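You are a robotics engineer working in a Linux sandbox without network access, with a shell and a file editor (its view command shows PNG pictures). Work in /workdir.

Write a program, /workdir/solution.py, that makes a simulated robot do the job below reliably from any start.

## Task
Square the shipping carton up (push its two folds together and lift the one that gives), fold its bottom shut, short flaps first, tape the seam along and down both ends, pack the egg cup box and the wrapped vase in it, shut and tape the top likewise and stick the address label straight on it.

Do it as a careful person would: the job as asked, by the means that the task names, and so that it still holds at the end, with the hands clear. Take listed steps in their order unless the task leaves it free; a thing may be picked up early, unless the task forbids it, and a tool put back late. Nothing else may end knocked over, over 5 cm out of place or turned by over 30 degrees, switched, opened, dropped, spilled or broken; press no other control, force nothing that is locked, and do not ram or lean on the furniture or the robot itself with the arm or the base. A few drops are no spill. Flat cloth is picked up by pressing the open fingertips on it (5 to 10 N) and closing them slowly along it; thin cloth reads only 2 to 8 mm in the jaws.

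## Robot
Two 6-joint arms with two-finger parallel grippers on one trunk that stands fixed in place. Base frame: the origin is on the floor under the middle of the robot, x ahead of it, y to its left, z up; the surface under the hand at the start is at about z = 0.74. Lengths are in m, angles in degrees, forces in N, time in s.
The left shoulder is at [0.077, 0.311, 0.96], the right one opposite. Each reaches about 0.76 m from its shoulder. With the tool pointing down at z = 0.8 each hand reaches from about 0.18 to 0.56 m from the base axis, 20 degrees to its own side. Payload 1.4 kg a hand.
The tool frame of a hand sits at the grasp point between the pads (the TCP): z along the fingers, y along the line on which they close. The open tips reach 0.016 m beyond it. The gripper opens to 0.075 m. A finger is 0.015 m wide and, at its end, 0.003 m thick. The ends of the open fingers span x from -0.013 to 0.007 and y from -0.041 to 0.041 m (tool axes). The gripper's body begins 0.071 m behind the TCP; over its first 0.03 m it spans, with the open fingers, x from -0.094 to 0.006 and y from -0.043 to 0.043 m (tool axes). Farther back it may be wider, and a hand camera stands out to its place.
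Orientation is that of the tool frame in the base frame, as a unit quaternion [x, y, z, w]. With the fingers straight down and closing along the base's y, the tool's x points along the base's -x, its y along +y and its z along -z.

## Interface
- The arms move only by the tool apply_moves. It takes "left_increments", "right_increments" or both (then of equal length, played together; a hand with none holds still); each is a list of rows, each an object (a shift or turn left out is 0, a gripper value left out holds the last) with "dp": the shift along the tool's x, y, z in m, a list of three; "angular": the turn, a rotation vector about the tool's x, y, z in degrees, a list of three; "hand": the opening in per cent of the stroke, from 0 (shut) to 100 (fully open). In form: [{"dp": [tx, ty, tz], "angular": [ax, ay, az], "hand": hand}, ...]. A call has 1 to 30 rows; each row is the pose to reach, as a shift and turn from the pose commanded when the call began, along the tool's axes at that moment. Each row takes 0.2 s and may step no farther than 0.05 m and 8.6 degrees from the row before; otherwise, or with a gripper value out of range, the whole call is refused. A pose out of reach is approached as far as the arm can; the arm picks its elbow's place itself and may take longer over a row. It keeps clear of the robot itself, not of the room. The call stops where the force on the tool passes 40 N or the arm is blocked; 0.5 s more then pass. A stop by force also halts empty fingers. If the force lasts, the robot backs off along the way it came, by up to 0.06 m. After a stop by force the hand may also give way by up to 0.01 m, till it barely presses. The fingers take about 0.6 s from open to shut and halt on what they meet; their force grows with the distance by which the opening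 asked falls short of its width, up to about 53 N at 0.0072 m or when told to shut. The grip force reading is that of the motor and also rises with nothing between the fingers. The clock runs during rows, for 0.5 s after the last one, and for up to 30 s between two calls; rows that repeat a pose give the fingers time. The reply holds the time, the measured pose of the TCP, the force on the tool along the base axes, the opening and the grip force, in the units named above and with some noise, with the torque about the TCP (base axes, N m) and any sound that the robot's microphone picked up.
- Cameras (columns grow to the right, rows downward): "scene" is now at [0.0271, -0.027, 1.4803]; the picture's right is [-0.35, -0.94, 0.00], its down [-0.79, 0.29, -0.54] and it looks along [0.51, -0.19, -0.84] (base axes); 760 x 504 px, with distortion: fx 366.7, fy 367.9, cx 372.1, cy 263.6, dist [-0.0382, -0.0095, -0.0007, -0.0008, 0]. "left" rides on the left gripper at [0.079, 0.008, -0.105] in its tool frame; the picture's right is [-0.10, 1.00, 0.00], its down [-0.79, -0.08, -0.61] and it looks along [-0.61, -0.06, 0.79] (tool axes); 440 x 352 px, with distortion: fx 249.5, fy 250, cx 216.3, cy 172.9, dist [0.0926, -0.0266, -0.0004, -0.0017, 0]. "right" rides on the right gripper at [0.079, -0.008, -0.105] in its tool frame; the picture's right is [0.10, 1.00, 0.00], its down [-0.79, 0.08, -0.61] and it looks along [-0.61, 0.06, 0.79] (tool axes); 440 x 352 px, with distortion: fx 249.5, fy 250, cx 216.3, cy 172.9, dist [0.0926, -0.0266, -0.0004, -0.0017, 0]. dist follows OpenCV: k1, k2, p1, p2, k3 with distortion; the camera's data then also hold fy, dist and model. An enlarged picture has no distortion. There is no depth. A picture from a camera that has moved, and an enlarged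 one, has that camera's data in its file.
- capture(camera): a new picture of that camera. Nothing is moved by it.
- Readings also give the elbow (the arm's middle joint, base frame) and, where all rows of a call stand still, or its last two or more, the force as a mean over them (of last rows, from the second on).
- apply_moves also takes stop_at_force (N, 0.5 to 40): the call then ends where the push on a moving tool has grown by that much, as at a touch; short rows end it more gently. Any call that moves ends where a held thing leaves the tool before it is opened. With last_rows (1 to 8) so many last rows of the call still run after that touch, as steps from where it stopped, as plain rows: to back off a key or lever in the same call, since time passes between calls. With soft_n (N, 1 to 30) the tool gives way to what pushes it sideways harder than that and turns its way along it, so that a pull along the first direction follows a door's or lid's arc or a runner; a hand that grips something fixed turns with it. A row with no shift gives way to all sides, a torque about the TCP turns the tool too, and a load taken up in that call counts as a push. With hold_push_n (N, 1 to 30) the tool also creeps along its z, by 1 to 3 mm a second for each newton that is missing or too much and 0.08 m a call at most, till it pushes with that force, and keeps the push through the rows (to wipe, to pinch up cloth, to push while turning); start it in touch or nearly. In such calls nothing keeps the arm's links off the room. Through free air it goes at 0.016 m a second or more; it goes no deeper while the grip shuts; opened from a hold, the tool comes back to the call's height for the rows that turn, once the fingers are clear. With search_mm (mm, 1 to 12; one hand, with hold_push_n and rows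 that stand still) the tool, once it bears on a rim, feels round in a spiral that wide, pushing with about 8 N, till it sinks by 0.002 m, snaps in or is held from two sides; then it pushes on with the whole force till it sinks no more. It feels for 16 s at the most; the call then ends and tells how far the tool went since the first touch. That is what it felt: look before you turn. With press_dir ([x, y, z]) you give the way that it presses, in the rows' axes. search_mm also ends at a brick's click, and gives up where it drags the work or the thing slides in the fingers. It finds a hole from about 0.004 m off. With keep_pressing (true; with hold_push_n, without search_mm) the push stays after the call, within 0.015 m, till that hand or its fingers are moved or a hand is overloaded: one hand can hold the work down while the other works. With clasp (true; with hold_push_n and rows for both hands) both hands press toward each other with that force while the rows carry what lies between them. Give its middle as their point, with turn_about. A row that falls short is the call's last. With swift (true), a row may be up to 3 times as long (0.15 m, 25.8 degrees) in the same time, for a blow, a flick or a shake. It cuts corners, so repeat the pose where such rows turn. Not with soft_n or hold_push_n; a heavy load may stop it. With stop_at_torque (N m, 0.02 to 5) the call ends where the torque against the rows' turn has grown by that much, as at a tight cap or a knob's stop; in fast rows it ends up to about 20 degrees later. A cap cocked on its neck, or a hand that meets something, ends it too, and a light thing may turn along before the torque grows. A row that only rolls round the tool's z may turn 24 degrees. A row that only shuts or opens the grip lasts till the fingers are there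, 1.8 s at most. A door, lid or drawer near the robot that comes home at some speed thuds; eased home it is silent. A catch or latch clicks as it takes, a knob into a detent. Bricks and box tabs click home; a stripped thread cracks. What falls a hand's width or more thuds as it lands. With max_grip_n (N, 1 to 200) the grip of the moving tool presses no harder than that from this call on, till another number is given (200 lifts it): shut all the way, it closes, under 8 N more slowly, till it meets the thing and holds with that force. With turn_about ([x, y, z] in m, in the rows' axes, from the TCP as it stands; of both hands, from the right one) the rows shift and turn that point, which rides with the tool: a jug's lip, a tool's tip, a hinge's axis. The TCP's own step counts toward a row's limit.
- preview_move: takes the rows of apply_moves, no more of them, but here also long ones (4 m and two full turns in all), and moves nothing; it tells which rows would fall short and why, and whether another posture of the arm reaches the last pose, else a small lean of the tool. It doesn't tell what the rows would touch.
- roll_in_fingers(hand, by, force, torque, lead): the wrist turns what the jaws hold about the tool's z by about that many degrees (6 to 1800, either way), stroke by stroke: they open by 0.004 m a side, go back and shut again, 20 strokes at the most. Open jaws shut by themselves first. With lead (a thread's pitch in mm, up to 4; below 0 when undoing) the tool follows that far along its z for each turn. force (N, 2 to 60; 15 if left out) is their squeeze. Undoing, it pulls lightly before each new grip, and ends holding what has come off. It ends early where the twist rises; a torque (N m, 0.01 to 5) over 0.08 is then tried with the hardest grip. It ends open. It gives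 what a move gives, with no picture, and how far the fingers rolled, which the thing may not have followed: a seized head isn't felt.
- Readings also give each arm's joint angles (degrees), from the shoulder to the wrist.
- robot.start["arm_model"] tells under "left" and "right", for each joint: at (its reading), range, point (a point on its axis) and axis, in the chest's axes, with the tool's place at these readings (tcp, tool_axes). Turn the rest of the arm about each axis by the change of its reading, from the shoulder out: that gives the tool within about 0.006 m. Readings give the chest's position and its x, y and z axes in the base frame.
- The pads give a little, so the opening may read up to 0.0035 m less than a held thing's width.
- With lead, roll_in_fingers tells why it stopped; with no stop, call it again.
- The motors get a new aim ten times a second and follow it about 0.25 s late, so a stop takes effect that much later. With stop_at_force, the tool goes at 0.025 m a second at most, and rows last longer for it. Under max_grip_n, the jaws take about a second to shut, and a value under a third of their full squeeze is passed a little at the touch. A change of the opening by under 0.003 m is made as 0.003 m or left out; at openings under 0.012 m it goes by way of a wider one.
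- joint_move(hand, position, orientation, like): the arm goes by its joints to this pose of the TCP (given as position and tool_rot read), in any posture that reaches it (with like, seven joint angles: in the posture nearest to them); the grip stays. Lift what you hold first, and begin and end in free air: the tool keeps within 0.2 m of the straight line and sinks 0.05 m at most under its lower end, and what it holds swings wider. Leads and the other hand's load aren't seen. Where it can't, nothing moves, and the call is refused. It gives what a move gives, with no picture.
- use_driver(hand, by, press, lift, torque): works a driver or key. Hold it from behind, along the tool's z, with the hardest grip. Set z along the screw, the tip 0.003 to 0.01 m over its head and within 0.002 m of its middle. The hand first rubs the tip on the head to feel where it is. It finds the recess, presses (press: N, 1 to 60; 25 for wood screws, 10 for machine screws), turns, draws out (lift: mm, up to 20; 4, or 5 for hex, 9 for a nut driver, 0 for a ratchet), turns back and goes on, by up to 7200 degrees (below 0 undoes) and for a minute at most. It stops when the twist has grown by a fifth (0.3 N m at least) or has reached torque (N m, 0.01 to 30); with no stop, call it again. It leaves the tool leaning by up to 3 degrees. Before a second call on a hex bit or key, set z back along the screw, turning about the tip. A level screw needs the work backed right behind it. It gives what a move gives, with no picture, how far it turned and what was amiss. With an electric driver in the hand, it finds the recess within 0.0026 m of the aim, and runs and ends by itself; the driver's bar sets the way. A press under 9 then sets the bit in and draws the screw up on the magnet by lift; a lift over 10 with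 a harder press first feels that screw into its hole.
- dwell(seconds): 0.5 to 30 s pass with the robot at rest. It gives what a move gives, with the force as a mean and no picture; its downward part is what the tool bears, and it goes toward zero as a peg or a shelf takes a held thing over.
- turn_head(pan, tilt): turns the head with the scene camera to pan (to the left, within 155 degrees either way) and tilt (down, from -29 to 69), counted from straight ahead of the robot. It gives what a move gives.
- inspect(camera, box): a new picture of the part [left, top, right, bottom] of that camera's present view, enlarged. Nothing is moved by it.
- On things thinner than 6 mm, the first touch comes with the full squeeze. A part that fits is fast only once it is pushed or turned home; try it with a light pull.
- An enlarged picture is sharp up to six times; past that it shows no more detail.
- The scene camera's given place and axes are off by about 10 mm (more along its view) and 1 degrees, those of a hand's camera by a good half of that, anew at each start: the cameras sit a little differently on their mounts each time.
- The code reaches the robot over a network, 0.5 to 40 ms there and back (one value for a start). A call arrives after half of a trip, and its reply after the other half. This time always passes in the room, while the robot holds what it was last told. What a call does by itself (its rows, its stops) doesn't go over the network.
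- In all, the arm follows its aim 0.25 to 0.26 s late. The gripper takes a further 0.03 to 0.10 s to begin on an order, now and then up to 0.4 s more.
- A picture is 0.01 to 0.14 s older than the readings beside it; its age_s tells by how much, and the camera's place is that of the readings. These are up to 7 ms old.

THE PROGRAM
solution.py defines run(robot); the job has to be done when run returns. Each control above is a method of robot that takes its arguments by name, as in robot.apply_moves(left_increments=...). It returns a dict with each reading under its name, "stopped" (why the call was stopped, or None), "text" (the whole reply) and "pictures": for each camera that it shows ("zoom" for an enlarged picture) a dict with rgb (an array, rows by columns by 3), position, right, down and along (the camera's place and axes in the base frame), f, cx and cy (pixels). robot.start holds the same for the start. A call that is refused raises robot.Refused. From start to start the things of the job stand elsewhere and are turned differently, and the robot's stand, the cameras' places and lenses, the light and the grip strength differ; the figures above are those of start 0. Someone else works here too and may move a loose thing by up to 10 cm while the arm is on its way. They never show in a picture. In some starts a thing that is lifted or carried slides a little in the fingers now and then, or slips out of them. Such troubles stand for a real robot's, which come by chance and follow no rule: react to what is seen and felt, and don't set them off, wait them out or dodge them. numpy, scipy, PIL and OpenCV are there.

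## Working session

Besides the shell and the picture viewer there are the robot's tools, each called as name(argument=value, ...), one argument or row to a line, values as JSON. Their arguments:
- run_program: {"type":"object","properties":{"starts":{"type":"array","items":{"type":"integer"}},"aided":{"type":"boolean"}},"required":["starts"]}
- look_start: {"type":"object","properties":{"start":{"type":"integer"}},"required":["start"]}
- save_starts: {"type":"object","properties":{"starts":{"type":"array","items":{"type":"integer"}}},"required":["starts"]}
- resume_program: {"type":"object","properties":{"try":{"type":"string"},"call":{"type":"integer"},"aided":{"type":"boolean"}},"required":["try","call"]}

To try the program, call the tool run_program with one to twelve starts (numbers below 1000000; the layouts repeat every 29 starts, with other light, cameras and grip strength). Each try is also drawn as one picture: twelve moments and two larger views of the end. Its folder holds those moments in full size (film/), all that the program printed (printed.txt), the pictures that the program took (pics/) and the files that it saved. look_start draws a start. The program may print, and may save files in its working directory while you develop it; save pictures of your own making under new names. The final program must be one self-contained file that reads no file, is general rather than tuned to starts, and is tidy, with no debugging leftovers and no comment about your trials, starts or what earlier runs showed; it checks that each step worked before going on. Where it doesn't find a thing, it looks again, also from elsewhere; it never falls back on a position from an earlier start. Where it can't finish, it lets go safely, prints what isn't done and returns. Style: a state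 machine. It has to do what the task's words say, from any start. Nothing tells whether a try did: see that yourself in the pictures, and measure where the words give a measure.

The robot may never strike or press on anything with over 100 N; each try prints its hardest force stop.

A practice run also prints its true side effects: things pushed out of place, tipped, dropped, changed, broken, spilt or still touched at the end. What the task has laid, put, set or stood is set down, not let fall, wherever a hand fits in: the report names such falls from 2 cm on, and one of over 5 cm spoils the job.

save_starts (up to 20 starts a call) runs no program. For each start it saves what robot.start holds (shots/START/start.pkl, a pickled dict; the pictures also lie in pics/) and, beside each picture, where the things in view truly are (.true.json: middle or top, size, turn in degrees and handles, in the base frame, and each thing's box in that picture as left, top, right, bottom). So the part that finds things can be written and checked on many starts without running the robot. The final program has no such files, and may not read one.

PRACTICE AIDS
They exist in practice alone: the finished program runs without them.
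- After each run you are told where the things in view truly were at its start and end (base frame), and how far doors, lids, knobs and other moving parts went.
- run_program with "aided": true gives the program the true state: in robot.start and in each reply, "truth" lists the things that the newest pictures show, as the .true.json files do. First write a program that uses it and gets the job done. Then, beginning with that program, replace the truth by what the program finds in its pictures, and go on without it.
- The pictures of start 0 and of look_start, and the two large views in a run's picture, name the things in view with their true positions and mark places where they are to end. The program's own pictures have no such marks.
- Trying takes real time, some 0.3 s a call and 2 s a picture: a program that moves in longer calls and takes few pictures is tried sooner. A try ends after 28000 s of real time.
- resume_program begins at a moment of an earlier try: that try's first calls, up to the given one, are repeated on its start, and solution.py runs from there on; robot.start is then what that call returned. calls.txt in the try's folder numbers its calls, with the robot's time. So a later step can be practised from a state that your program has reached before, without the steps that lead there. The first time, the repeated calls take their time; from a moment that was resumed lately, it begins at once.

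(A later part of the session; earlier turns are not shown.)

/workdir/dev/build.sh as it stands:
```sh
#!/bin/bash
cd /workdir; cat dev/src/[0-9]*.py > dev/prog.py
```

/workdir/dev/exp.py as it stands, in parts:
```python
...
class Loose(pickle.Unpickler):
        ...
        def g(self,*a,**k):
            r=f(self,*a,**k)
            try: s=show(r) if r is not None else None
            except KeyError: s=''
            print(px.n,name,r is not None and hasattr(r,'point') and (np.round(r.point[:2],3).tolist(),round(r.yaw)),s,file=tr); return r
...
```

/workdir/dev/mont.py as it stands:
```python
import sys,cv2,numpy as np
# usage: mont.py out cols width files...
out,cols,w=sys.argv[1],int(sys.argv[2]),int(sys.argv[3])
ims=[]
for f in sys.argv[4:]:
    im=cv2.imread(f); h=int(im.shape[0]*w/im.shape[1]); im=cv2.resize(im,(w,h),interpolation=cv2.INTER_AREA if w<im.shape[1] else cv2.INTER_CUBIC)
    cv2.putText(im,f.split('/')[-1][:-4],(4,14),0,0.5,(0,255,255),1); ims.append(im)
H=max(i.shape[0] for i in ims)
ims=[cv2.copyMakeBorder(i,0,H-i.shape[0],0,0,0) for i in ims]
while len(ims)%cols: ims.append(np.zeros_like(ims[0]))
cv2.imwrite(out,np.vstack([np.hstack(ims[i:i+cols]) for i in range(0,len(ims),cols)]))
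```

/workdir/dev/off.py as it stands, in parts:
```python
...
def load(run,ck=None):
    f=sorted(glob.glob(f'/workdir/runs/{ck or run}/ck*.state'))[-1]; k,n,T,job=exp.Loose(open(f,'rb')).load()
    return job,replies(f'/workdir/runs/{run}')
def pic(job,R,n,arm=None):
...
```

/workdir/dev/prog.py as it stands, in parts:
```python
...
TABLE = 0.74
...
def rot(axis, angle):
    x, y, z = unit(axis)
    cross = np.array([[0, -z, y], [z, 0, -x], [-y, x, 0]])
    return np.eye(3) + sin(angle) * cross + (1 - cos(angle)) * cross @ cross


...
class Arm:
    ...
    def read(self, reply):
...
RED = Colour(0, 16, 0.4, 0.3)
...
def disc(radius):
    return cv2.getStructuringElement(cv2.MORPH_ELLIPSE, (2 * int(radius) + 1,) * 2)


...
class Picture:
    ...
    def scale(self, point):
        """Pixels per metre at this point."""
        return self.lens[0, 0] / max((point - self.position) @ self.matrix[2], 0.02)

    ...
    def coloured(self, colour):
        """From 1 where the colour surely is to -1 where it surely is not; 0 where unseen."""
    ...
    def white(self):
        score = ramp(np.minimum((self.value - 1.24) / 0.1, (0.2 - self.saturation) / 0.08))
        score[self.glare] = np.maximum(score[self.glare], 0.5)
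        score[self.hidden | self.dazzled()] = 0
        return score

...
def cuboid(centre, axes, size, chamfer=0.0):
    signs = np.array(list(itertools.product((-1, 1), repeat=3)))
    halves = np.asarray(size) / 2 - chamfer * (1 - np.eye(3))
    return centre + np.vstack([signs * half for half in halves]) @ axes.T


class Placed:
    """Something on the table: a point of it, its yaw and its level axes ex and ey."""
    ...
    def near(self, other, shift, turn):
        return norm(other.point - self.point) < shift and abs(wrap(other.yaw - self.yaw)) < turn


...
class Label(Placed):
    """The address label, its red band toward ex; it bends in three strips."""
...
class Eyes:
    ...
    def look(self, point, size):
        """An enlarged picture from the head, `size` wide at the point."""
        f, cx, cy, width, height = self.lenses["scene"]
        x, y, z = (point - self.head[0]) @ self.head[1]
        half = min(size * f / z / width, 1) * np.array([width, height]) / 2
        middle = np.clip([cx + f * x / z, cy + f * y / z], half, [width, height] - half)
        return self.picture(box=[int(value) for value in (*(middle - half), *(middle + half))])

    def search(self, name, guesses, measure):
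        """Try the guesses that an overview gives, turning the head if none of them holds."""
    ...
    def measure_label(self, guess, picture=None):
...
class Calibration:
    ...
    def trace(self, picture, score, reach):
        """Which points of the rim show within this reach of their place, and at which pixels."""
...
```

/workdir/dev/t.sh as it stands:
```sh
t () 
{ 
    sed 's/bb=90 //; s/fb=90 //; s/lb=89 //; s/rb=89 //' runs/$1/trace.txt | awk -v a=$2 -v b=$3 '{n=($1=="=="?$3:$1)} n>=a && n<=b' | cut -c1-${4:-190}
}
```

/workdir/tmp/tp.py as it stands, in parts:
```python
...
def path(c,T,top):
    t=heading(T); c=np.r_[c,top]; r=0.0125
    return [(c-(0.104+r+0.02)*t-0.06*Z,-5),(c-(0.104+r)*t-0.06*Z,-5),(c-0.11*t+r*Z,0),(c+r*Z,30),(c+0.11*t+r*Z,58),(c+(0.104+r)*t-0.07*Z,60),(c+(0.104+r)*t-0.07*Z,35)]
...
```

View /workdir/tmp/c.png

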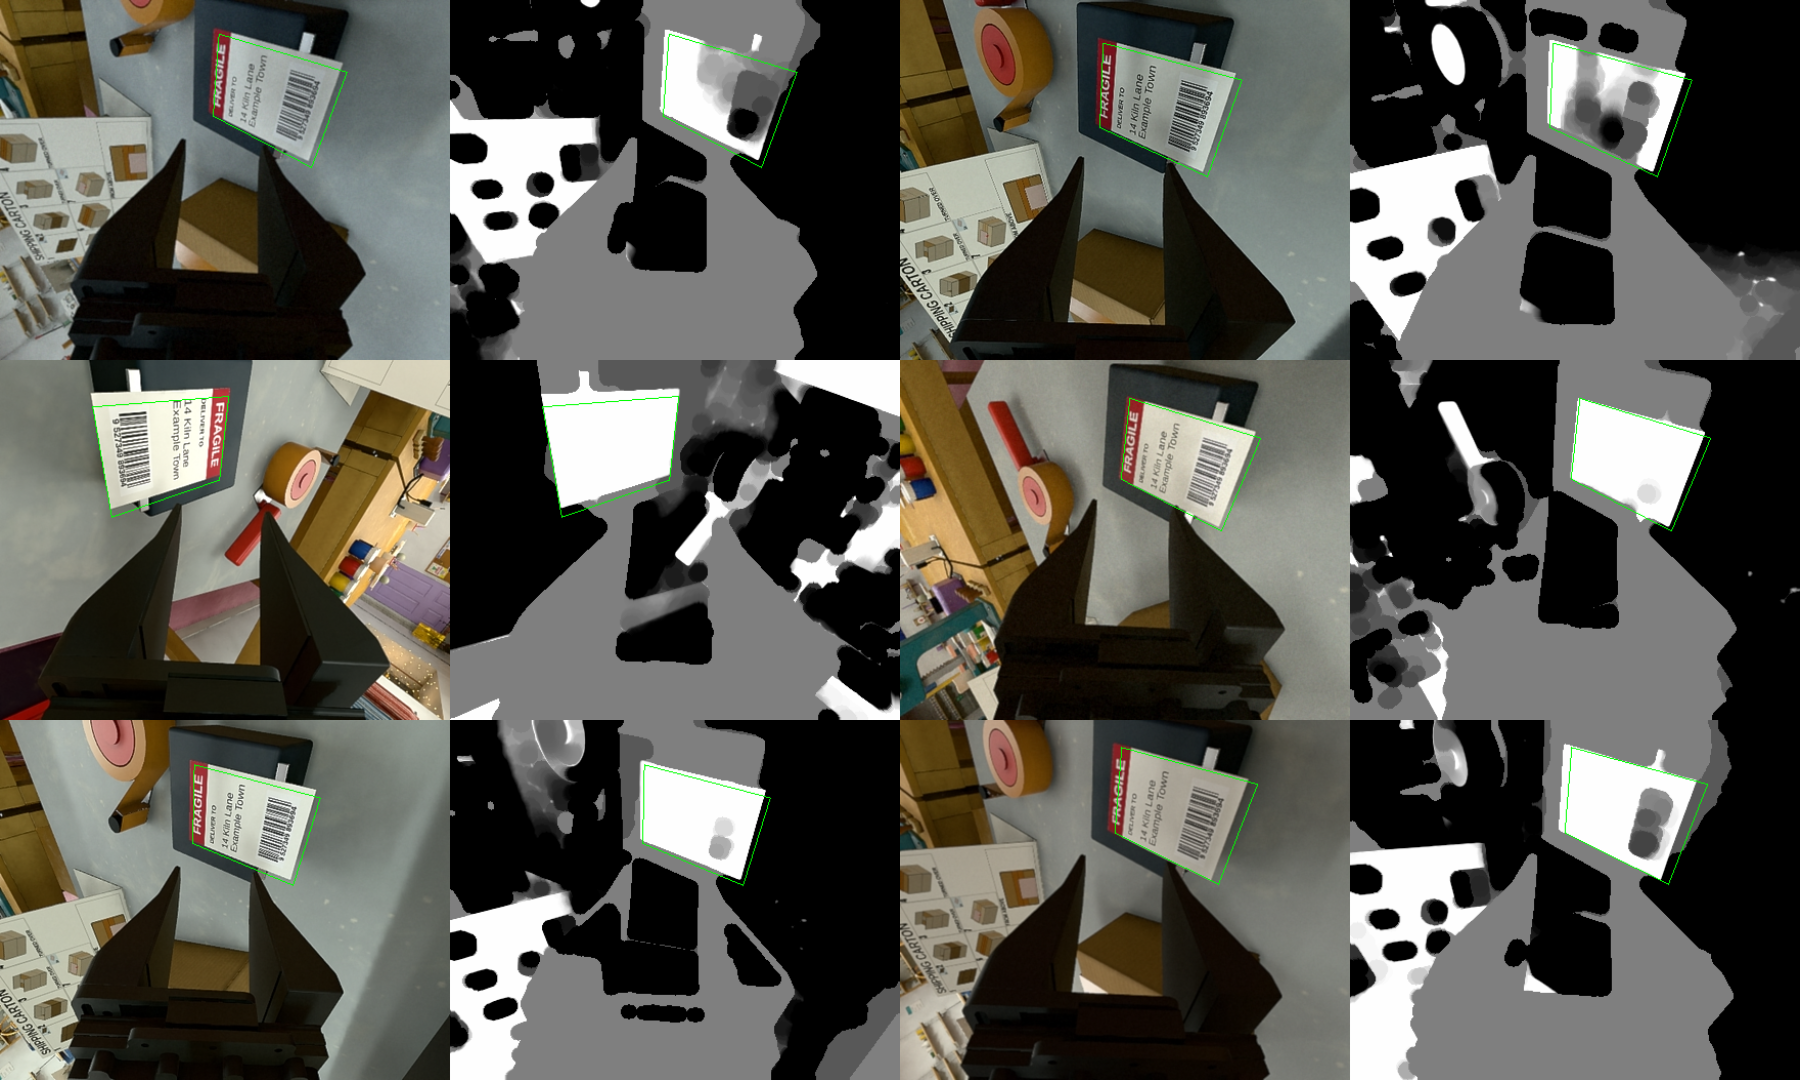

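```bash
cd /workdir && python3 - <<'E'
import sys
sys.path.insert(0,'dev'); from ed import sub
sub('45','''        return [cuboid(self.centre, rot(Z, self.yaw), (self.LENGTH, self.WIDTH, 0))]
''','''        return [cuboid(self.centre, rot(Z, self.yaw), (self.LENGTH, self.WIDTH, 0))]

    def band(self):
        return [cuboid(self.centre + 0.047 * self.ex, rot(Z, self.yaw), (0.02, self.WIDTH, 0))]
''')
sub('48','''    def measure_label(self, guess, picture=None):
        picture, high = picture or self.look(guess.centre, 0.3), guess.centre[2] - TABLE
''','''    def measure_label(self, guess):
        picture, high = self.look(guess.centre, 0.3), guess.centre[2] - TABLE
''')
sub('48','''        if fit.fill < (0.7 if picture.arm else 0.88) or fit.spill > 0.2:
            return None
        label =''','''        if fit.fill < 0.88 or fit.spill > 0.2:
            return None
        label =''')
sub('48','''    def label_in_hand(self, arm, roll):''','''    def label_under(self, arm, label):
        """Whether the hand's camera still shows the label there, by its band: the hand shades the white."""
        picture = self.picture(arm)
        red = cv2.morphologyEx(picture.coloured(RED), cv2.MORPH_CLOSE, disc(0.004 * picture.scale(label.centre)))
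        fit = picture.fit(red, lambda *values: Label(*values).band(), (*label.point[:2], label.yaw),
                          (0.01, 0.01, 5), prior=3)
        return fit.fill > 0.55 and Label(*fit.values).near(label, 0.02, 10)

    def label_in_hand(self, arm, roll):''')
sub('80','''    seen = eyes.measure_label(label, eyes.picture(arm))
    if not seen or not seen.near(label, 0.02, 8):
''','''    if not eyes.label_under(arm, label):
''')
E
sh dev/build.sh; cat > tmp/lb.py <<'E'
import sys,re,glob; sys.path.insert(0,'/workdir/dev')
from off import *
ims=[]
for run in [d.split('/')[-1] for d in sorted(glob.glob('/workdir/runs/13[347]_*'))]:
    L=open(f'/workdir/runs/{run}/trace.txt').read().split('\n')
    for i,l in enumerate(L):
        if 'peel_label' in l and 'measure_label' in L[i+1]:
            job,R=load(run)
            n=int(L[i+1].split()[0]); g=[x for x in L[:i] if 'find_label' in x][-1]
            x,y,yaw=map(float,re.findall(r'-?[\d.]+',g)[1:4]); label=Label(x,y,yaw)
            p=pic(job,R,n,'right')
            red = cv2.morphologyEx(p.coloured(RED), cv2.MORPH_CLOSE, disc(0.004 * p.scale(label.centre)))
            fit=p.fit(red,lambda *v:Label(*v).band(),(x,y,yaw),(0.01,0.01,5),prior=3)
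            print(run,n,np.round(fit.values-[x,y,yaw],3),round(fit.fill,2),round(fit.spill,2)); break
E
python3 tmp/lb.py
```

```text
133_start1017 694 [-0.003  0.007 -0.15 ] 0.89 0.0
133_start1160 710 [0.004 0.002 0.225] 0.93 0.0
133_start1166 700 [ 0.001  0.005 -0.606] 0.92 0.0
133_start1167 758 [ 0.007 -0.001  0.32 ] 1.0 0.0
133_start1169 697 [0.013 0.    0.8  ] 0.88 0.0
133_start1170 661 [ 0.005 -0.004  0.408] 0.95 0.0
133_start1172 701 [ 0.003 -0.003 -0.376] 0.89 0.0
133_start1173 636 [0.001 0.003 0.877] 0.98 0.0
134_start1174 757 [ 0.001  0.003 -1.212] 0.88 0.0
134_start1175 731 [ 0.006 -0.004  0.132] 0.96 0.0
134_start1176 700 [ 0.002  0.004 -1.03 ] 0.92 0.0
134_start1177 698 [ 0.008 -0.003 -0.364] 0.93 0.0
134_start1178 684 [ 0.007 -0.004  0.233] 0.95 0.0
134_start1181 692 [ 0.009 -0.001 -1.321] 0.9 0.0
134_start1184 666 [ 0.003 -0.004 -0.286] 1.0 0.0
134_start1185 675 [ 0.006 -0.003 -0.255] 1.0 0.0
134_start1187 685 [ 0.007 -0.002  0.597] 0.96 0.0
137_start1161 647 [ 0.006 -0.002  0.043] 1.0 0.0
137_start1162 815 [-0.     0.006  0.175] 0.9 0.0
137_start1163 676 [ 0.007 -0.001  0.464] 0.92 0.0
137_start1164 695 [ 0.003 -0.004  0.195] 1.0 0.0
137_start1175 667 [ 0.006 -0.003 -0.649] 0.97 0.0
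137_start1177 673 [ 0.009 -0.003 -0.134] 0.98 0.0
137_start1179 724 [ 0.004 -0.003  0.092] 1.0 0.0
137_start1180 810 [ 0.005 -0.001 -0.158] 0.96 0.0
137_start1182 702 [ 0.006 -0.003  0.046] 0.95 0.0
137_start1183 807 [ 0.008 -0.002 -0.182] 1.0 0.0
137_start1186 745 [ 0.011 -0.001 -0.449] 0.95 0.0
137_start1188 692 [0.003 0.004 0.294] 0.89 0.0
```

```bash
cd /workdir && . dev/t.sh; t 137_start1183 259 282 140; echo; grep -n "lift_gun" runs/137_start1183/trace.txt | awk '$0~/w[23][0-9]\./' | cut -c1-120 | head -24; echo; t 137_start1162 254 276 140;  t 137_start1162 316 332 140
```

```text
== REACH_GUN 260
261 look_at_gun:2432 | r [0.209,-0.559,0.996] d[-1,1,-4] r1 F[-1,1,0] w0.0
263 measure_gun ([0.681, -0.246], -95) err [-4.0, 5.0] -0.3
263 find_gun ([0.681, -0.246], -95) err [-4.0, 5.0] -0.3
264 look_at_gun:2437 | r [0.329,-0.36,1.003] d[-1,0,3] r1 F[1,-1,1] w0.0
== TAKE_GUN 266
267 lift_gun:1908 | r [0.638,-0.34,0.829] d[-4,-2,-3] r2 F[-4,0,0] w75.0
268 measure_gun ([0.689, -0.242], -95) err [4.0, 9.0] -0.1
269 lift_gun:1910 | r [0.669,-0.343,0.762] d[-3,-2,-2] r1 F[-4,2,1] w75.0
270 lift_gun:1911 | r [0.694,-0.343,0.8] d[1,1,2] r0 F[-3,0,1] w75.0
271 lift_gun:1912 | r [0.676,-0.34,0.749] d[0,1,-1] r0 F[-4,0,0] w75.0
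272 lift_gun:1912 | r [0.69,-0.342,0.753] d[3,0,5] r1 F[-5,1,1] w75.0
273 lift_gun:1912 | r [0.687,-0.342,0.75] d[0,0,2] r0 F[-3,0,0] w75.0
274 lift_gun:1913 | r [0.696,-0.343,0.743] d[-1,0,0] r0 F[-5,2,2] w75.0
275 lift_gun:1914 | r [0.7,-0.344,0.742] d[4,-1,1] r1 F[4,0,5] w41.4
276 lift_gun:1916 | r [0.707,-0.345,0.767] d[3,-1,1] r1 F[4,-1,3] w36.5
277 lift_gun:1923 | r [0.69,-0.343,0.823] d[-3,0,-14] r1 F[3,-1,-4] w36.5
278 lift_gun:1925 | r [0.702,-0.345,0.771] d[-3,0,1] r0 F[1,0,-4] w36.5
279 leave_handle:1895 | r [0.693,-0.343,0.75] d[-1,0,3] r0 F[-5,1,-1] w75.0
280 leave_handle:1897 | r [0.587,-0.333,0.961] d[1,1,0] r1 F[1,0,1] w75.0
281 leave_handle:1899 | r [0.33,-0.359,1.003] d[0,1,3] r1 F[2,0,1] w75.0
282 recover:2293 | l [0.329,0.359,1.001] d[0,-1,0] r0 F[1,0,1] w0.0 | r [0.33,-0.359,1.002] d[0,-1,-1] r1 F[0,0,0] w75.0

237:276 lift_gun:1916 | r [0.707,-0.345,0.767] d[3,-1,1] r1 F[4,-1,3] w36.5
238:277 lift_gun:1923 | r [0.69,-0.343,0.823] d[-3,0,-14] r1 F[3,-1,-4] w36.5
239:278 lift_gun:1925 | r [0.702,-0.345,0.771] d[-3,0,1] r0 F[1,0,-4] w36.5
263:304 lift_gun:1916 | r [0.704,-0.346,0.767] d[2,-2,0] r1 F[2,0,3] w36.3
264:305 lift_gun:1923 | r [0.685,-0.343,0.822] d[-5,-1,-15] r1 F[3,-1,-4] w36.3
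265:306 lift_gun:1925 | r [0.699,-0.345,0.77] d[-2,-1,-1] r1 F[-5,1,-3] w36.3
291:334 lift_gun:1916 | r [0.704,-0.342,0.767] d[5,1,0] r1 F[2,0,3] w36.7
292:335 lift_gun:1923 | r [0.684,-0.34,0.823] d[-4,2,-14] r1 F[2,0,-5] w36.5
293:336 lift_gun:1925 | r [0.696,-0.341,0.77] d[-4,1,-1] r1 F[-2,0,-2] w36.5
318:363 lift_gun:1916 | r [0.7,-0.343,0.767] d[3,-1,0] r1 F[3,-1,4] w36.5
319:364 lift_gun:1923 | r [0.68,-0.341,0.82] d[-4,0,-17] r2 F[3,0,-4] w36.3
320:365 lift_gun:1925 | r [0.693,-0.343,0.77] d[-3,-1,0] r1 F[-3,0,-3] w36.3
346:393 lift_gun:1916 | r [0.695,-0.34,0.767] d[2,0,0] r1 F[1,-1,3] w36.3
347:394 lift_gun:1923 | r [0.675,-0.338,0.819] d[-5,2,-18] r2 F[1,1,-4] w36.1
348:395 lift_gun:1925 | r [0.689,-0.34,0.769] d[-3,0,-1] r1 F[-2,1,-4] w36.1
374:423 lift_gun:1916 | r [0.692,-0.339,0.766] d[3,0,0] r1 F[1,0,4] w36.1
375:424 lift_gun:1923 | r [0.669,-0.337,0.815] d[-8,3,-21] r2 F[3,-1,-4] w21.8
376:425 lift_gun:1929 | r [0.63,-0.341,0.901] d[-4,0,-15] r2 F[3,0,-4] w21.8
377:426 lift_gun:1930 | r [0.459,-0.268,1.145] d[-1,2,-5] r2 F[0,-1,-2] w21.8
622:699 lift_gun:1916 | r [0.69,-0.344,0.766] d[3,0,1] r1 F[2,0,3] w35.2
623:700 lift_gun:1923 | r [0.673,-0.341,0.825] d[-2,1,-11] r1 F[3,0,-5] w21.8
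624:701 lift_gun:1929 | r [0.632,-0.334,0.906] d[-1,-1,-9] r1 F[2,0,-4] w21.8
625:702 lift_gun:1930 | r [0.461,-0.269,1.148] d[1,1,-2] r1 F[1,0,-3] w21.8

== REACH_GUN 254
255 look_at_gun:2432 | r [0.21,-0.558,0.996] d[0,2,-4] r1 F[-2,2,-1] w0.0
257 measure_gun ([0.722, -0.278], -118) err [-4.0, 2.0] 0.0
257 find_gun ([0.722, -0.278], -118) err [-4.0, 2.0] 0.0
258 look_at_gun:2437 | r [0.33,-0.361,1.001] d[0,-1,1] r1 F[1,0,-1] w0.0
== TAKE_GUN 260
261 lift_gun:1908 | r [0.646,-0.35,0.83] d[-3,-2,-1] r1 F[-4,0,0] w74.7
262 measure_gun ([0.728, -0.274], -118) err [2.0, 6.0] 0.2
263 lift_gun:1910 | r [0.674,-0.36,0.764] d[-2,1,1] r0 F[-4,1,1] w74.7
264 lift_gun:1912 | r [0.682,-0.363,0.751] d[2,1,2] r0 F[-4,0,0] w74.7
265 lift_gun:1912 | r [0.679,-0.363,0.745] d[-1,0,-4] r0 F[0,0,1] w74.7
266 lift_gun:1912 | r [0.692,-0.369,0.754] d[2,0,6] r1 F[-4,1,0] w74.7
267 lift_gun:1912 | r [0.689,-0.369,0.748] d[-1,0,0] r0 F[-5,1,1] w74.7
268 lift_gun:1913 | r [0.698,-0.373,0.741] d[0,0,-1] r1 F[-4,1,0] w74.7
269 lift_gun:1914 | r [0.703,-0.376,0.741] d[5,-3,0] r1 F[4,-1,3] w42.0
270 lift_gun:1916 | r [0.71,-0.38,0.764] d[4,-2,-1] r1 F[5,-1,4] w35.3
271 lift_gun:1923 | r [0.711,-0.372,0.856] d[0,0,1] r0 F[-1,0,0] w0.0
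272 recover:2293 | l [0.326,0.36,0.998] d[0,0,0] r0 F[0,1,0] w0.0 | r [0.711,-0.372,0.856] d[0,0,0] r0 F[0,0,0] w0.0
273 recover:2298 | l [0.316,0.362,1.036] d[1,1,1] r1 F[1,0,-1] w0.0
274 recover:2298 | r [0.701,-0.37,0.887] d[1,-1,-5] r0 F[2,-1,0] w0.0
275 recover:2298 | r [0.692,-0.368,0.976] d[3,-2,-2] r1 F[0,-1,-1] w0.0
276 recover:2298 | l [0.329,0.361,0.998] d[-1,1,-2] r1 F[0,1,1] w0.0 | r [0.33,-0.357,1.001] d[0,3,1] r1 F[1,0,1] w0.0
== TAKE_GUN 316
317 lift_gun:1908 | r [0.633,-0.355,0.83] d[-5,-2,-1] r2 F[-4,0,0] w74.9
318 measure_gun ([0.724, -0.278], -121) err [6.0, 12.0] -0.1
319 lift_gun:1910 | r [0.661,-0.366,0.762] d[-3,2,-1] r0 F[-3,2,0] w74.9
320 lift_gun:1911 | r [0.688,-0.381,0.803] d[4,1,7] r1 F[-4,1,0] w74.9
321 lift_gun:1911 | r [0.683,-0.382,0.795] d[0,0,-1] r0 F[0,1,0] w74.9
322 lift_gun:1912 | r [0.668,-0.372,0.749] d[0,-1,0] r0 F[-3,1,0] w74.9
323 lift_gun:1912 | r [0.677,-0.378,0.75] d[0,-1,2] r0 F[-5,0,1] w74.9
324 lift_gun:1913 | r [0.685,-0.382,0.743] d[0,-1,1] r1 F[-4,1,2] w74.9
325 lift_gun:1914 | r [0.688,-0.385,0.741] d[3,-3,0] r1 F[3,-1,3] w42.0
326 lift_gun:1916 | r [0.695,-0.39,0.765] d[2,-3,-1] r1 F[2,0,3] w35.3
327 lift_gun:1923 | r [0.696,-0.382,0.861] d[0,0,0] r0 F[2,-1,0] w0.0
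328 recover:2293 | l [0.329,0.36,0.994] d[0,0,0] r0 F[0,0,0] w0.0 | r [0.696,-0.383,0.86] d[0,-1,-1] r0 F[1,-1,-1] w0.0
329 recover:2298 | l [0.319,0.361,1.031] d[1,0,0] r1 F[1,0,0] w0.0
330 recover:2298 | r [0.687,-0.381,0.893] d[1,-2,-4] r0 F[3,-1,-1] w0.0
331 recover:2298 | r [0.678,-0.378,0.979] d[2,-4,-5] r0 F[0,0,0] w0.0
332 recover:2298 | l [0.329,0.361,1.003] d[-1,1,3] r1 F[1,0,0] w0.0 | r [0.329,-0.358,1.002] d[-1,2,2] r0 F[2,0,1] w0.0
```

```bash
cd /workdir && python3 - <<'E'
import sys
sys.path.insert(0,'dev'); from ed import sub
sub('48','''Label(*fit.values).near(label, 0.02, 10)''','''Label(*fit.values).near(label, 0.025, 10)''')
E
cat dev/harness.py | head -60; cat > tmp/lifts.py <<'E'
import sys,re,glob; sys.path.insert(0,'/workdir/dev')
from off import *
for run in [d.split('/')[-1] for d in sorted(glob.glob('/workdir/runs/'+sys.argv[1]))]:
    L=open(f'/workdir/runs/{run}/trace.txt').read().split('\n')
    job,R=load(run); a=job.rig.right; T={}; by={}
    for name,m,r in R:
        for t in r.get('truth',[]): T[t['name']]=t
        by[m]=(r,dict(T))
    for i,l in enumerate(L):
        if 'lift_gun' in l and re.search(r'w3\d\.',l) and re.search(r'w4\d\.',L[i-1]):
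            n=int(l.split()[0]); r,T=by[n]; a.read(r)
            if 'red tape gun' not in T: continue
            t=T['red tape gun']; h=np.array(t['handles'][0]); g=Placed(*h[:2],t['yaw']+180)
            d=a.position-h; tilt=np.degrees(np.arcsin(a.axes[:,2]@g.ey))
            skew=np.degrees(np.arcsin(a.axes[:,2]@g.ex)); tw=np.degrees(np.arcsin(a.axes[:,1]@g.ex))
            nxt=[x for x in L[i:i+8] if 'gun_in_hand' in x]
            print(run[:3],run[9:],n,f"u {d@g.ex*1000:.0f} v {d@g.ey*1000:.0f} z {d[2]*1000:.0f} tilt {tilt:.1f} skew {skew:.1f} tw {tw:.1f} w {a.width*1000:.1f} F {r['right_grasp_force']} ->",L[i+1].split()[-1],nxt[0].split('True' if 'True' in nxt[0] else 'False')[1] if nxt else '')
E
python3 tmp/lifts.py '13[347]_*'
```

```text
import re, pickle, json, numpy as np, cv2, os, glob
np.set_printoptions(precision=3,suppress=True,linewidth=170)
class Proxy:
    "counts calls, keeps the newest truth, records replies"
    def __init__(s,robot,n=0):
        s.r=robot; s.n=n; s.truth={}; s.start=robot.start; s.Refused=robot.Refused; s.replay=getattr(robot,'replay',0) is True
        s.log=open('log.state','wb') if not s.replay else None; s.seen=set(); s.texts=open('texts.txt','w',buffering=1) if not s.replay else None; s.take('start',robot.start)
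    def take(s,name,r):
        for t in r.get('truth') or []: s.truth[t['name']]=t
        for line in r.get('text','').splitlines():
            if 'leant' in line or 'out of reach' in line: print('  !',s.n,line[:200])
            if 'heard' in line and line.replace('rip','').strip(' ,')[-1]!=':': print('  ~',s.n,line[:120])
        if name in('apply_moves','joint_move') and not s.replay:
            for line in r.get('text','').splitlines():
                key=re.sub(r'[-0-9.,\[\] ]+','#',line)
                if key not in s.seen: s.seen.add(key); print(s.n,line[:300],file=s.texts)
        if s.log:
            k={a:b for a,b in r.items() if a not in('text','arm_model')}
            k['pictures']={c:dict(p,rgb=p['rgb'][::40,::40].copy(),shape=p['rgb'].shape) for c,p in (r.get('pictures') or {}).items()}
            pickle.dump((name,s.n,k),s.log); s.log.flush()
        s.last=r; return r
    def __getattr__(s,name):
        def f(**k):
            s.n+=1
            return s.take(name,getattr(s.r,name)(**k))
        return f
def replies(folder):
    f=open(folder+'/log.state','rb'); out=[]; files=sorted(glob.glob(folder+'/pics/*_zoom.png'),key=lambda n:int(os.path.basename(n).split('_')[0]))
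    while True:
        try: name,n,r=pickle.load(f)
        except EOFError: return out
        for c,p in r['pictures'].items():
            if c=='zoom' and name!='start':
                while files:
                    fn=files.pop(0); im=cv2.imread(fn)[:,:,::-1]
                    if im.shape==p['shape'] and np.abs(im[::40,::40].astype(int)-p['rgb']).mean()<1: p['rgb']=np.ascontiguousarray(im); p['file']=fn; break
                else: return out
            else: p['rgb']=np.zeros(p['shape'],np.uint8)
        r['text']=''; out.append((name,n,r))
class Replay:
    replay=True; Refused=KeyError
    def __init__(s,folder): s.all=replies(folder); s.start=s.last=s.all.pop(0)[2]
    def __getattr__(s,name):
        def f(**k):
            if name!='inspect' and s.all[0][0]=='inspect': return dict(s.last,stopped=None)
            while s.all[0][0]!=name: s.last=s.all.pop(0)[2]
            r=s.all.pop(0)[2]
            if name!='inspect': s.last=r
            return r
        return f
133 1017 300 u -30 v 2 z -3 tilt 31.7 skew -4.0 tw 0.1 w 34.5 F 60.1 -> w21.7  [ 0.098 -0.014  3.724]true out 0.095 deep -0.009 swing 4
133 1017 580 u -29 v 2 z -4 tilt 31.2 skew -3.2 tw 1.1 w 34.5 F 59.9 -> w21.7  [ 0.099 -0.013  2.649]true out 0.097 deep -0.009 swing 3
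133 1160 279 u -33 v -3 z -4 tilt 31.1 skew -3.4 tw 0.5 w 34.6 F 53.1 -> w22.0  [ 0.093 -0.013 -0.079]true out 0.091 deep -0.008 swing 0
133 1160 595 u -31 v -2 z -4 tilt 31.2 skew -3.8 tw -0.1 w 35.0 F 53.2 -> w22.0  [ 0.093 -0.014 -0.832]true out 0.094 deep -0.009 swing -1
133 1166 259 u -30 v 3 z -3 tilt 33.2 skew -1.9 tw 0.4 w 35.4 F 53.6 -> w21.8  [ 0.099 -0.009 -7.695]true out 0.100 deep -0.007 swing -8
133 1166 589 u -32 v 3 z -4 tilt 31.4 skew -2.9 tw 1.3 w 35.2 F 53.9 -> w21.8  [ 0.097 -0.012  0.25 ]true out 0.095 deep -0.010 swing 0
133 1167 353 u -32 v 2 z -2 tilt 35.1 skew -3.1 tw 0.1 w 36.2 F 59.3 -> w21.8  [ 0.094 -0.012 -1.972]true out 0.094 deep -0.006 swing -1
133 1167 641 u -28 v 2 z -2 tilt 35.2 skew -3.1 tw 0.5 w 36.3 F 59.3 -> w21.8  [ 0.1   -0.01  -5.888]true out 0.099 deep -0.005 swing -5
133 1169 582 u -33 v 2 z -1 tilt 32.1 skew -4.4 tw -0.3 w 34.4 F 51.3 -> w21.8  [ 0.102 -0.01  -1.27 ]true out 0.101 deep -0.008 swing -1
133 1170 273 u -39 v 4 z -4 tilt 32.0 skew -4.2 tw -0.5 w 35.4 F 54.0 -> w21.8  [ 0.097 -0.011  1.344]true out 0.094 deep -0.011 swing 2
133 1170 550 u -40 v 4 z -4 tilt 31.6 skew -4.3 tw -1.0 w 35.3 F 54.5 -> w21.8  [ 0.097 -0.012  1.009]true out 0.094 deep -0.012 swing 2
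133 1172 297 u -30 v -2 z -3 tilt 32.2 skew -3.6 tw -0.0 w 35.2 F 51.7 -> w21.9  [ 0.095 -0.012  0.178]true out 0.095 deep -0.010 swing 0
133 1172 596 u -30 v -3 z -4 tilt 31.8 skew -3.8 tw 0.0 w 35.2 F 52.0 -> w21.9  [ 0.093 -0.01  -8.186]true out 0.095 deep -0.008 swing -8
133 1173 236 u -36 v 2 z -3 tilt 31.6 skew -4.0 tw -0.6 w 34.6 F 60.1 -> w21.8  [ 0.095 -0.009 -4.233]true out 0.096 deep -0.011 swing -4
133 1173 522 u -35 v 2 z -3 tilt 31.6 skew -4.0 tw -1.2 w 34.6 F 59.6 -> w21.8  [ 0.093 -0.01   2.595]true out 0.095 deep -0.012 swing 2
134 1174 358 u -33 v 3 z -2 tilt 31.4 skew -3.4 tw 1.3 w 34.9 F 59.1 -> w21.8  [ 0.093 -0.014  1.788]true out 0.092 deep -0.009 swing 2
134 1174 642 u -31 v 2 z -3 tilt 31.7 skew -2.5 tw 0.8 w 35.3 F 58.6 -> w21.8  [ 0.098 -0.012  1.325]true out 0.096 deep -0.008 swing 2
134 1175 263 u -35 v -0 z -3 tilt 31.6 skew -1.5 tw 1.4 w 35.2 F 59.0 -> w21.8  [ 0.095 -0.014 -6.276]true out 0.092 deep -0.011 swing -6
134 1175 570 u -35 v -0 z -3 tilt 31.2 skew -1.9 tw 1.3 w 35.2 F 59.4 -> w21.8  [ 0.095 -0.014  1.674]true out 0.091 deep -0.011 swing 2
134 1176 265 u -30 v 1 z -1 tilt 36.0 skew -1.6 tw 0.5 w 36.5 F 50.2 -> w36.5 
134 1176 307 u -34 v 1 z -3 tilt 31.4 skew -3.4 tw -0.5 w 34.9 F 49.9 -> w21.8  [ 0.1   -0.013 -0.92 ]true out 0.100 deep -0.014 swing -1
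134 1176 587 u -33 v 3 z -3 tilt 31.4 skew -3.4 tw 0.3 w 34.9 F 49.7 -> w21.8  [ 0.1   -0.013  0.419]true out 0.101 deep -0.014 swing 1
134 1177 266 u -34 v 4 z -2 tilt 31.8 skew -4.2 tw -0.2 w 35.0 F 52.9 -> w0.0 
134 1177 291 u -31 v 4 z -2 tilt 32.2 skew -3.2 tw 0.6 w 35.4 F 52.8 -> w21.8 
134 1177 583 u -33 v 5 z -2 tilt 32.0 skew -3.6 tw 0.7 w 35.3 F 53.0 -> w21.9  [ 0.101 -0.01  -3.029]true out 0.100 deep -0.009 swing -3
134 1178 287 u -32 v 5 z -4 tilt 31.5 skew -2.8 tw 0.3 w 35.0 F 52.3 -> w21.9  [ 0.098 -0.015  1.975]true out 0.095 deep -0.012 swing 3
134 1178 569 u -33 v 4 z -4 tilt 32.0 skew -3.0 tw 0.3 w 35.0 F 52.2 -> w21.9  [ 0.098 -0.014 -3.745]true out 0.096 deep -0.011 swing -3
134 1181 273 u -38 v 2 z -1 tilt 32.3 skew -3.3 tw 0.6 w 35.1 F 51.3 -> w21.9  [ 0.099 -0.012  0.843]true out 0.093 deep -0.007 swing 2
134 1181 578 u -39 v 2 z -1 tilt 32.1 skew -3.0 tw 0.3 w 35.1 F 50.4 -> w21.9  [ 0.097 -0.011 -2.333]true out 0.093 deep -0.006 swing -2
134 1184 267 u -30 v 2 z -3 tilt 31.7 skew -3.4 tw 0.5 w 34.5 F 56.3 -> w21.7  [ 0.097 -0.012  2.583]true out 0.098 deep -0.009 swing 3
134 1184 552 u -32 v 1 z -3 tilt 31.9 skew -3.4 tw -0.1 w 35.1 F 56.0 -> w21.7  [ 0.097 -0.012  3.78 ]true out 0.099 deep -0.009 swing 4
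134 1185 276 u -29 v 3 z -2 tilt 31.5 skew -3.2 tw 0.1 w 35.0 F 50.9 -> w21.8  [ 0.094 -0.014 -0.651]true out 0.096 deep -0.009 swing -0
134 1185 560 u -28 v 3 z -1 tilt 31.3 skew -3.4 tw 0.6 w 35.0 F 50.8 -> w21.8  [ 0.096 -0.012  0.739]true out 0.097 deep -0.007 swing 1
134 1186 358 u -32 v 6 z -3 tilt 32.4 skew -3.8 tw 1.3 w 34.3 F 54.2 -> w21.8  [ 0.104 -0.008  5.586]true out 0.104 deep -0.009 swing 5
134 1186 805 u -31 v 6 z -2 tilt 33.1 skew -3.5 tw 0.8 w 35.5 F 53.5 -> w21.8  [ 0.102 -0.009  3.981]true out 0.103 deep -0.009 swing 3
134 1186 858 u -33 v 6 z -4 tilt 32.4 skew -3.9 tw 1.0 w 34.3 F 54.3 -> w21.8  [ 0.1   -0.01   4.779]true out 0.102 deep -0.010 swing 5
134 1187 294 u -34 v 3 z -4 tilt 31.7 skew -3.7 tw 0.2 w 35.4 F 53.4 -> w22.1  [ 0.104 -0.012 -1.001]true out 0.098 deep -0.011 swing 0
134 1187 574 u -36 v 3 z -3 tilt 32.0 skew -3.4 tw 0.7 w 35.4 F 54.0 -> w21.8  [ 0.1   -0.012 -5.94 ]true out 0.095 deep -0.011 swing -6
134 1188 247 u -31 v 5 z -4 tilt 31.3 skew -3.4 tw 0.4 w 34.9 F 59.0 -> w22.0  [ 0.097 -0.01  -1.64 ]true out 0.097 deep -0.011 swing -2
134 1188 404 u -31 v 5 z -3 tilt 31.1 skew -3.6 tw -0.2 w 35.3 F 58.4 -> w22.0  [ 0.097 -0.011  0.761]true out 0.098 deep -0.012 swing 0
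137 1161 256 u -33 v 5 z -3 tilt 35.6 skew -3.0 tw -0.1 w 36.0 F 59.4 -> w21.8  [ 0.095 -0.009 -0.522]true out 0.097 deep -0.010 swing -1
137 1161 530 u -33 v 5 z -4 tilt 32.0 skew -3.4 tw -0.2 w 35.3 F 59.2 -> w21.8  [ 0.093 -0.008 -8.583]true out 0.095 deep -0.009 swing -9
137 1162 270 u -32 v 3 z -5 tilt 31.7 skew -3.0 tw 1.1 w 35.3 F 60.1 -> w0.0 
137 1162 326 u -31 v 1 z -4 tilt 31.8 skew -3.4 tw 0.5 w 35.3 F 59.9 -> w0.0 
137 1162 354 u -31 v 3 z -4 tilt 34.4 skew -3.7 tw 0.4 w 36.1 F 59.8 -> w0.0 
137 1162 424 u -31 v 2 z -4 tilt 31.9 skew -3.3 tw 0.7 w 35.3 F 59.6 -> w21.9  [ 0.092 -0.013 -1.288]true out 0.092 deep -0.011 swing -1
137 1162 702 u -31 v 2 z -4 tilt 31.8 skew -3.3 tw 0.0 w 35.3 F 59.7 -> w21.9  [ 0.094 -0.013 -0.764]true out 0.094 deep -0.010 swing -1
137 1164 291 u -31 v -2 z -1 tilt 32.3 skew -3.2 tw 0.5 w 34.7 F 58.9 -> w21.9  [ 0.099 -0.016  5.271]true out 0.093 deep -0.006 swing 7
137 1164 567 u -31 v -2 z -1 tilt 32.4 skew -2.7 tw 0.9 w 35.2 F 58.5 -> w21.9  [ 0.096 -0.014 -1.938]true out 0.094 deep -0.005 swing -1
137 1175 273 u -34 v -1 z -3 tilt 31.2 skew -2.1 tw 0.8 w 35.2 F 59.0 -> w21.8  [ 0.095 -0.015  1.495]true out 0.092 deep -0.012 swing 2
137 1175 556 u -34 v -1 z -3 tilt 30.9 skew -1.9 tw 1.3 w 35.0 F 58.6 -> w22.0  [ 0.094 -0.013 -7.659]true out 0.092 deep -0.010 swing -7
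137 1177 271 u -33 v 4 z -1 tilt 33.7 skew -3.7 tw -0.2 w 35.6 F 53.3 -> w21.8  [ 0.103 -0.009 -8.387]true out 0.104 deep -0.009 swing -9
137 1177 555 u -30 v 4 z -2 tilt 31.7 skew -2.6 tw 0.2 w 35.2 F 53.3 -> w21.8  [ 0.104 -0.011 -3.693]true out 0.105 deep -0.010 swing -4
137 1179 296 u -32 v 1 z 1 tilt 34.0 skew -3.0 tw 0.3 w 35.5 F 58.9 -> w21.8  [ 0.1   -0.014  1.609]true out 0.095 deep -0.008 swing 3
137 1179 595 u -31 v 1 z 0 tilt 32.0 skew -3.2 tw 0.7 w 34.8 F 59.6 -> w21.8  [ 0.102 -0.014  2.678]true out 0.095 deep -0.008 swing 4
137 1180 358 u -32 v 3 z -2 tilt 34.6 skew -3.5 tw 0.1 w 36.0 F 58.6 -> w21.7  [ 0.098 -0.005 -6.085]true out 0.100 deep -0.006 swing -6
137 1180 693 u -33 v 4 z -4 tilt 31.0 skew -3.4 tw -0.4 w 34.8 F 58.9 -> w21.7  [ 0.096 -0.009  0.797]true out 0.097 deep -0.010 swing 1
137 1182 308 u -33 v 0 z -3 tilt 31.9 skew -3.6 tw 0.6 w 34.9 F 59.7 -> w22.0  [ 0.098 -0.013  4.226]true out 0.096 deep -0.008 swing 5
137 1182 593 u -30 v 0 z -2 tilt 31.6 skew -2.5 tw 0.5 w 34.9 F 58.6 -> w22.0  [ 0.104 -0.015  9.017]true out 0.100 deep -0.010 swing 10
137 1183 276 u -36 v 2 z -2 tilt 36.0 skew -3.4 tw 0.3 w 36.5 F 51.8 -> w36.5 
137 1183 304 u -35 v 2 z -2 tilt 35.5 skew -2.7 tw 0.1 w 36.3 F 52.7 -> w36.3 
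137 1183 334 u -37 v 3 z -2 tilt 36.4 skew -3.0 tw 0.7 w 36.7 F 52.6 -> w36.5 
137 1183 363 u -35 v 2 z -2 tilt 36.1 skew -2.2 tw 1.0 w 36.5 F 51.8 -> w36.3 
137 1183 393 u -37 v 2 z -2 tilt 34.6 skew -3.0 tw 0.2 w 36.3 F 52.3 -> w36.1 
137 1183 423 u -36 v 3 z -3 tilt 33.6 skew -2.9 tw 1.0 w 36.1 F 51.8 -> w21.8  [  0.099  -0.007 -15.257]true out 0.102 deep -0.009 swing -16
137 1183 699 u -37 v 3 z -3 tilt 31.8 skew -3.7 tw 0.1 w 35.2 F 51.2 -> w21.8  [ 0.091 -0.009  1.497]true out 0.094 deep -0.010 swing 1
137 1186 296 u -32 v 6 z -2 tilt 32.4 skew -3.7 tw 1.1 w 34.3 F 53.9 -> w21.8  [ 0.101 -0.01   4.206]true out 0.103 deep -0.010 swing 3
137 1186 627 u -31 v 5 z -2 tilt 31.2 skew -3.3 tw 1.4 w 34.3 F 54.0 -> w21.8  [ 0.102 -0.009  3.56 ]true out 0.104 deep -0.009 swing 3
137 1188 296 u -30 v 6 z -4 tilt 31.3 skew -3.0 tw -0.2 w 34.9 F 58.6 -> w22.0  [ 0.1   -0.011  5.267]true out 0.099 deep -0.013 swing 5
137 1188 580 u -32 v 6 z -4 tilt 30.7 skew -3.7 tw -0.4 w 34.9 F 59.0 -> w22.0  [ 0.098 -0.01   3.243]true out 0.100 deep -0.013 swing 3
```

```bash
cd /workdir && . dev/t.sh; t 137_start1177 632 652 150; t 137_start1177 724 738 150; grep -n "find_gun" runs/137_start1177/trace.txt | cut -c1-100| head -8; python3 dev/mont.py tmp/c.png 3 600 runs/137_start1177/s63*_CHECK*.png runs/137_start1177/s6[45]*_LAY*.png  runs/137_start1177/film/10*.png runs/137_start1162/s27*TAKE_GUN.png runs/137_start1162/s33*TAKE_GUN.png runs/137_start1162/s36*TAKE_GUN.png
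```

```text
== LAY_GUN2 633
634 gun_in_hand False [ 0.113 -0.012 -5.918]true out 0.114 deep -0.012 swing -6
635 lay_gun:1967 | r [0.663,-0.414,0.9] d[-7,-5,-6] r2 F[-2,1,-5] w21.8
636 lay_gun:1968 | r [0.671,-0.411,0.91] d[1,-1,4] r0 F[-2,1,-3] w21.8
637 lay_gun:1968 | r [0.672,-0.41,0.909] d[1,0,3] r0 F[1,0,-3] w21.8
638 lay_gun:1968 | r [0.671,-0.409,0.909] d[1,0,3] r0 F[1,-1,-3] w21.8
639 lay_gun:1969 | r [0.709,-0.411,0.891] d[0,0,0] r0 F[-3,0,0] w0.0
640 recover:2293 | l [0.328,0.36,1.001] d[0,-1,0] r0 F[0,0,2] w0.0 | r [0.708,-0.412,0.891] d[0,0,0] r0 F[2,0,1] w0.0
641 recover:2298 | l [0.317,0.363,1.038] d[1,0,1] r1 F[0,0,0] w0.0
642 recover:2298 | r [0.696,-0.41,0.923] d[2,-1,-1] r0 F[3,-1,0] w0.0
643 recover:2298 | r [0.681,-0.405,1.001] d[2,2,-6] r0 F[0,1,-2] w0.0
644 recover:2298 | r [0.672,-0.405,1.104] d[2,2,10] r2 F[-4,1,-3] w0.0
645 recover:2298 | l [0.33,0.36,0.999] d[0,0,-1] r1 F[0,1,1] w0.0 | r [0.327,-0.356,1.001] d[-3,4,1] r2 F[2,1,2] w0.0
== LAY_GUN2 649
== TAKE_LABEL2 651
652 find_box ([0.442, -0.005], -23) skew 0 flaps [90.0, 90.0, 84.0, 90.0] err [-3.0, 1.0] -0.3 bt=90 ft=90 lt=90 lw=89 rt=90 front [0.417, -0.073, 0.7
== TIDY2 725
726 look_at_gun:2432 | r [0.21,-0.558,0.996] d[0,2,-4] r1 F[0,1,-1] w24.4
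728 measure_gun ([0.843, -0.331], -86) err [-5.0, 2.0] -0.5
728 find_gun ([0.843, -0.331], -86) err [-5.0, 2.0] -0.5
729 look_at_gun:2437 | r [0.328,-0.36,1.001] d[-2,0,1] r1 F[1,0,0] w24.4
730 recover:2293 | l [0.329,0.36,1.001] d[0,0,0] r0 F[-1,0,-1] w0.0 | r [0.329,-0.36,1.001] d[0,0,0] r1 F[0,0,0] w24.4
731 recover:2298 | r [0.329,-0.36,1.001] d[0,0,0] r1 F[1,-1,0] w39.4
732 recover:2298 | l [0.319,0.362,1.039] d[1,0,1] r1 F[1,-1,-2] w0.0
733 recover:2298 | r [0.319,-0.361,1.038] d[1,1,1] r1 F[0,1,-1] w39.4
734 recover:2298 | l [0.325,0.359,0.995] d[-5,-1,-5] r2 F[0,0,1] w0.0 | r [0.325,-0.36,0.995] d[-5,0,-5] r2 F[0,0,1] w39.4
== TIDY2 736
737 look_at_gun:2432 | r [0.21,-0.558,0.996] d[0,2,-4] r1 F[0,1,-1] w39.4
18:35 find_gun ([0.743, -0.317], -99) err [-4.0, 2.0] -0.1
206:241 find_gun ([0.743, -0.317], -99) err [-4.0, 2.0] -0.2
219:255 find_gun ([0.682, -0.306], -100) err [-3.0, 2.0] 0.1
479:543 find_gun ([0.687, -0.3], -104) err [-3.0, 2.0] -0.1
646:728 find_gun ([0.843, -0.331], -86) err [-5.0, 2.0] -0.5
656:739 find_gun ([0.844, -0.331], -87) err [-4.0, 2.0] -0.7
666:750 find_gun ([0.844, -0.331], -87) err [-4.0, 2.0] -0.7
676:761 find_gun ([0.844, -0.331], -87) err [-4.0, 2.0] -0.7
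```

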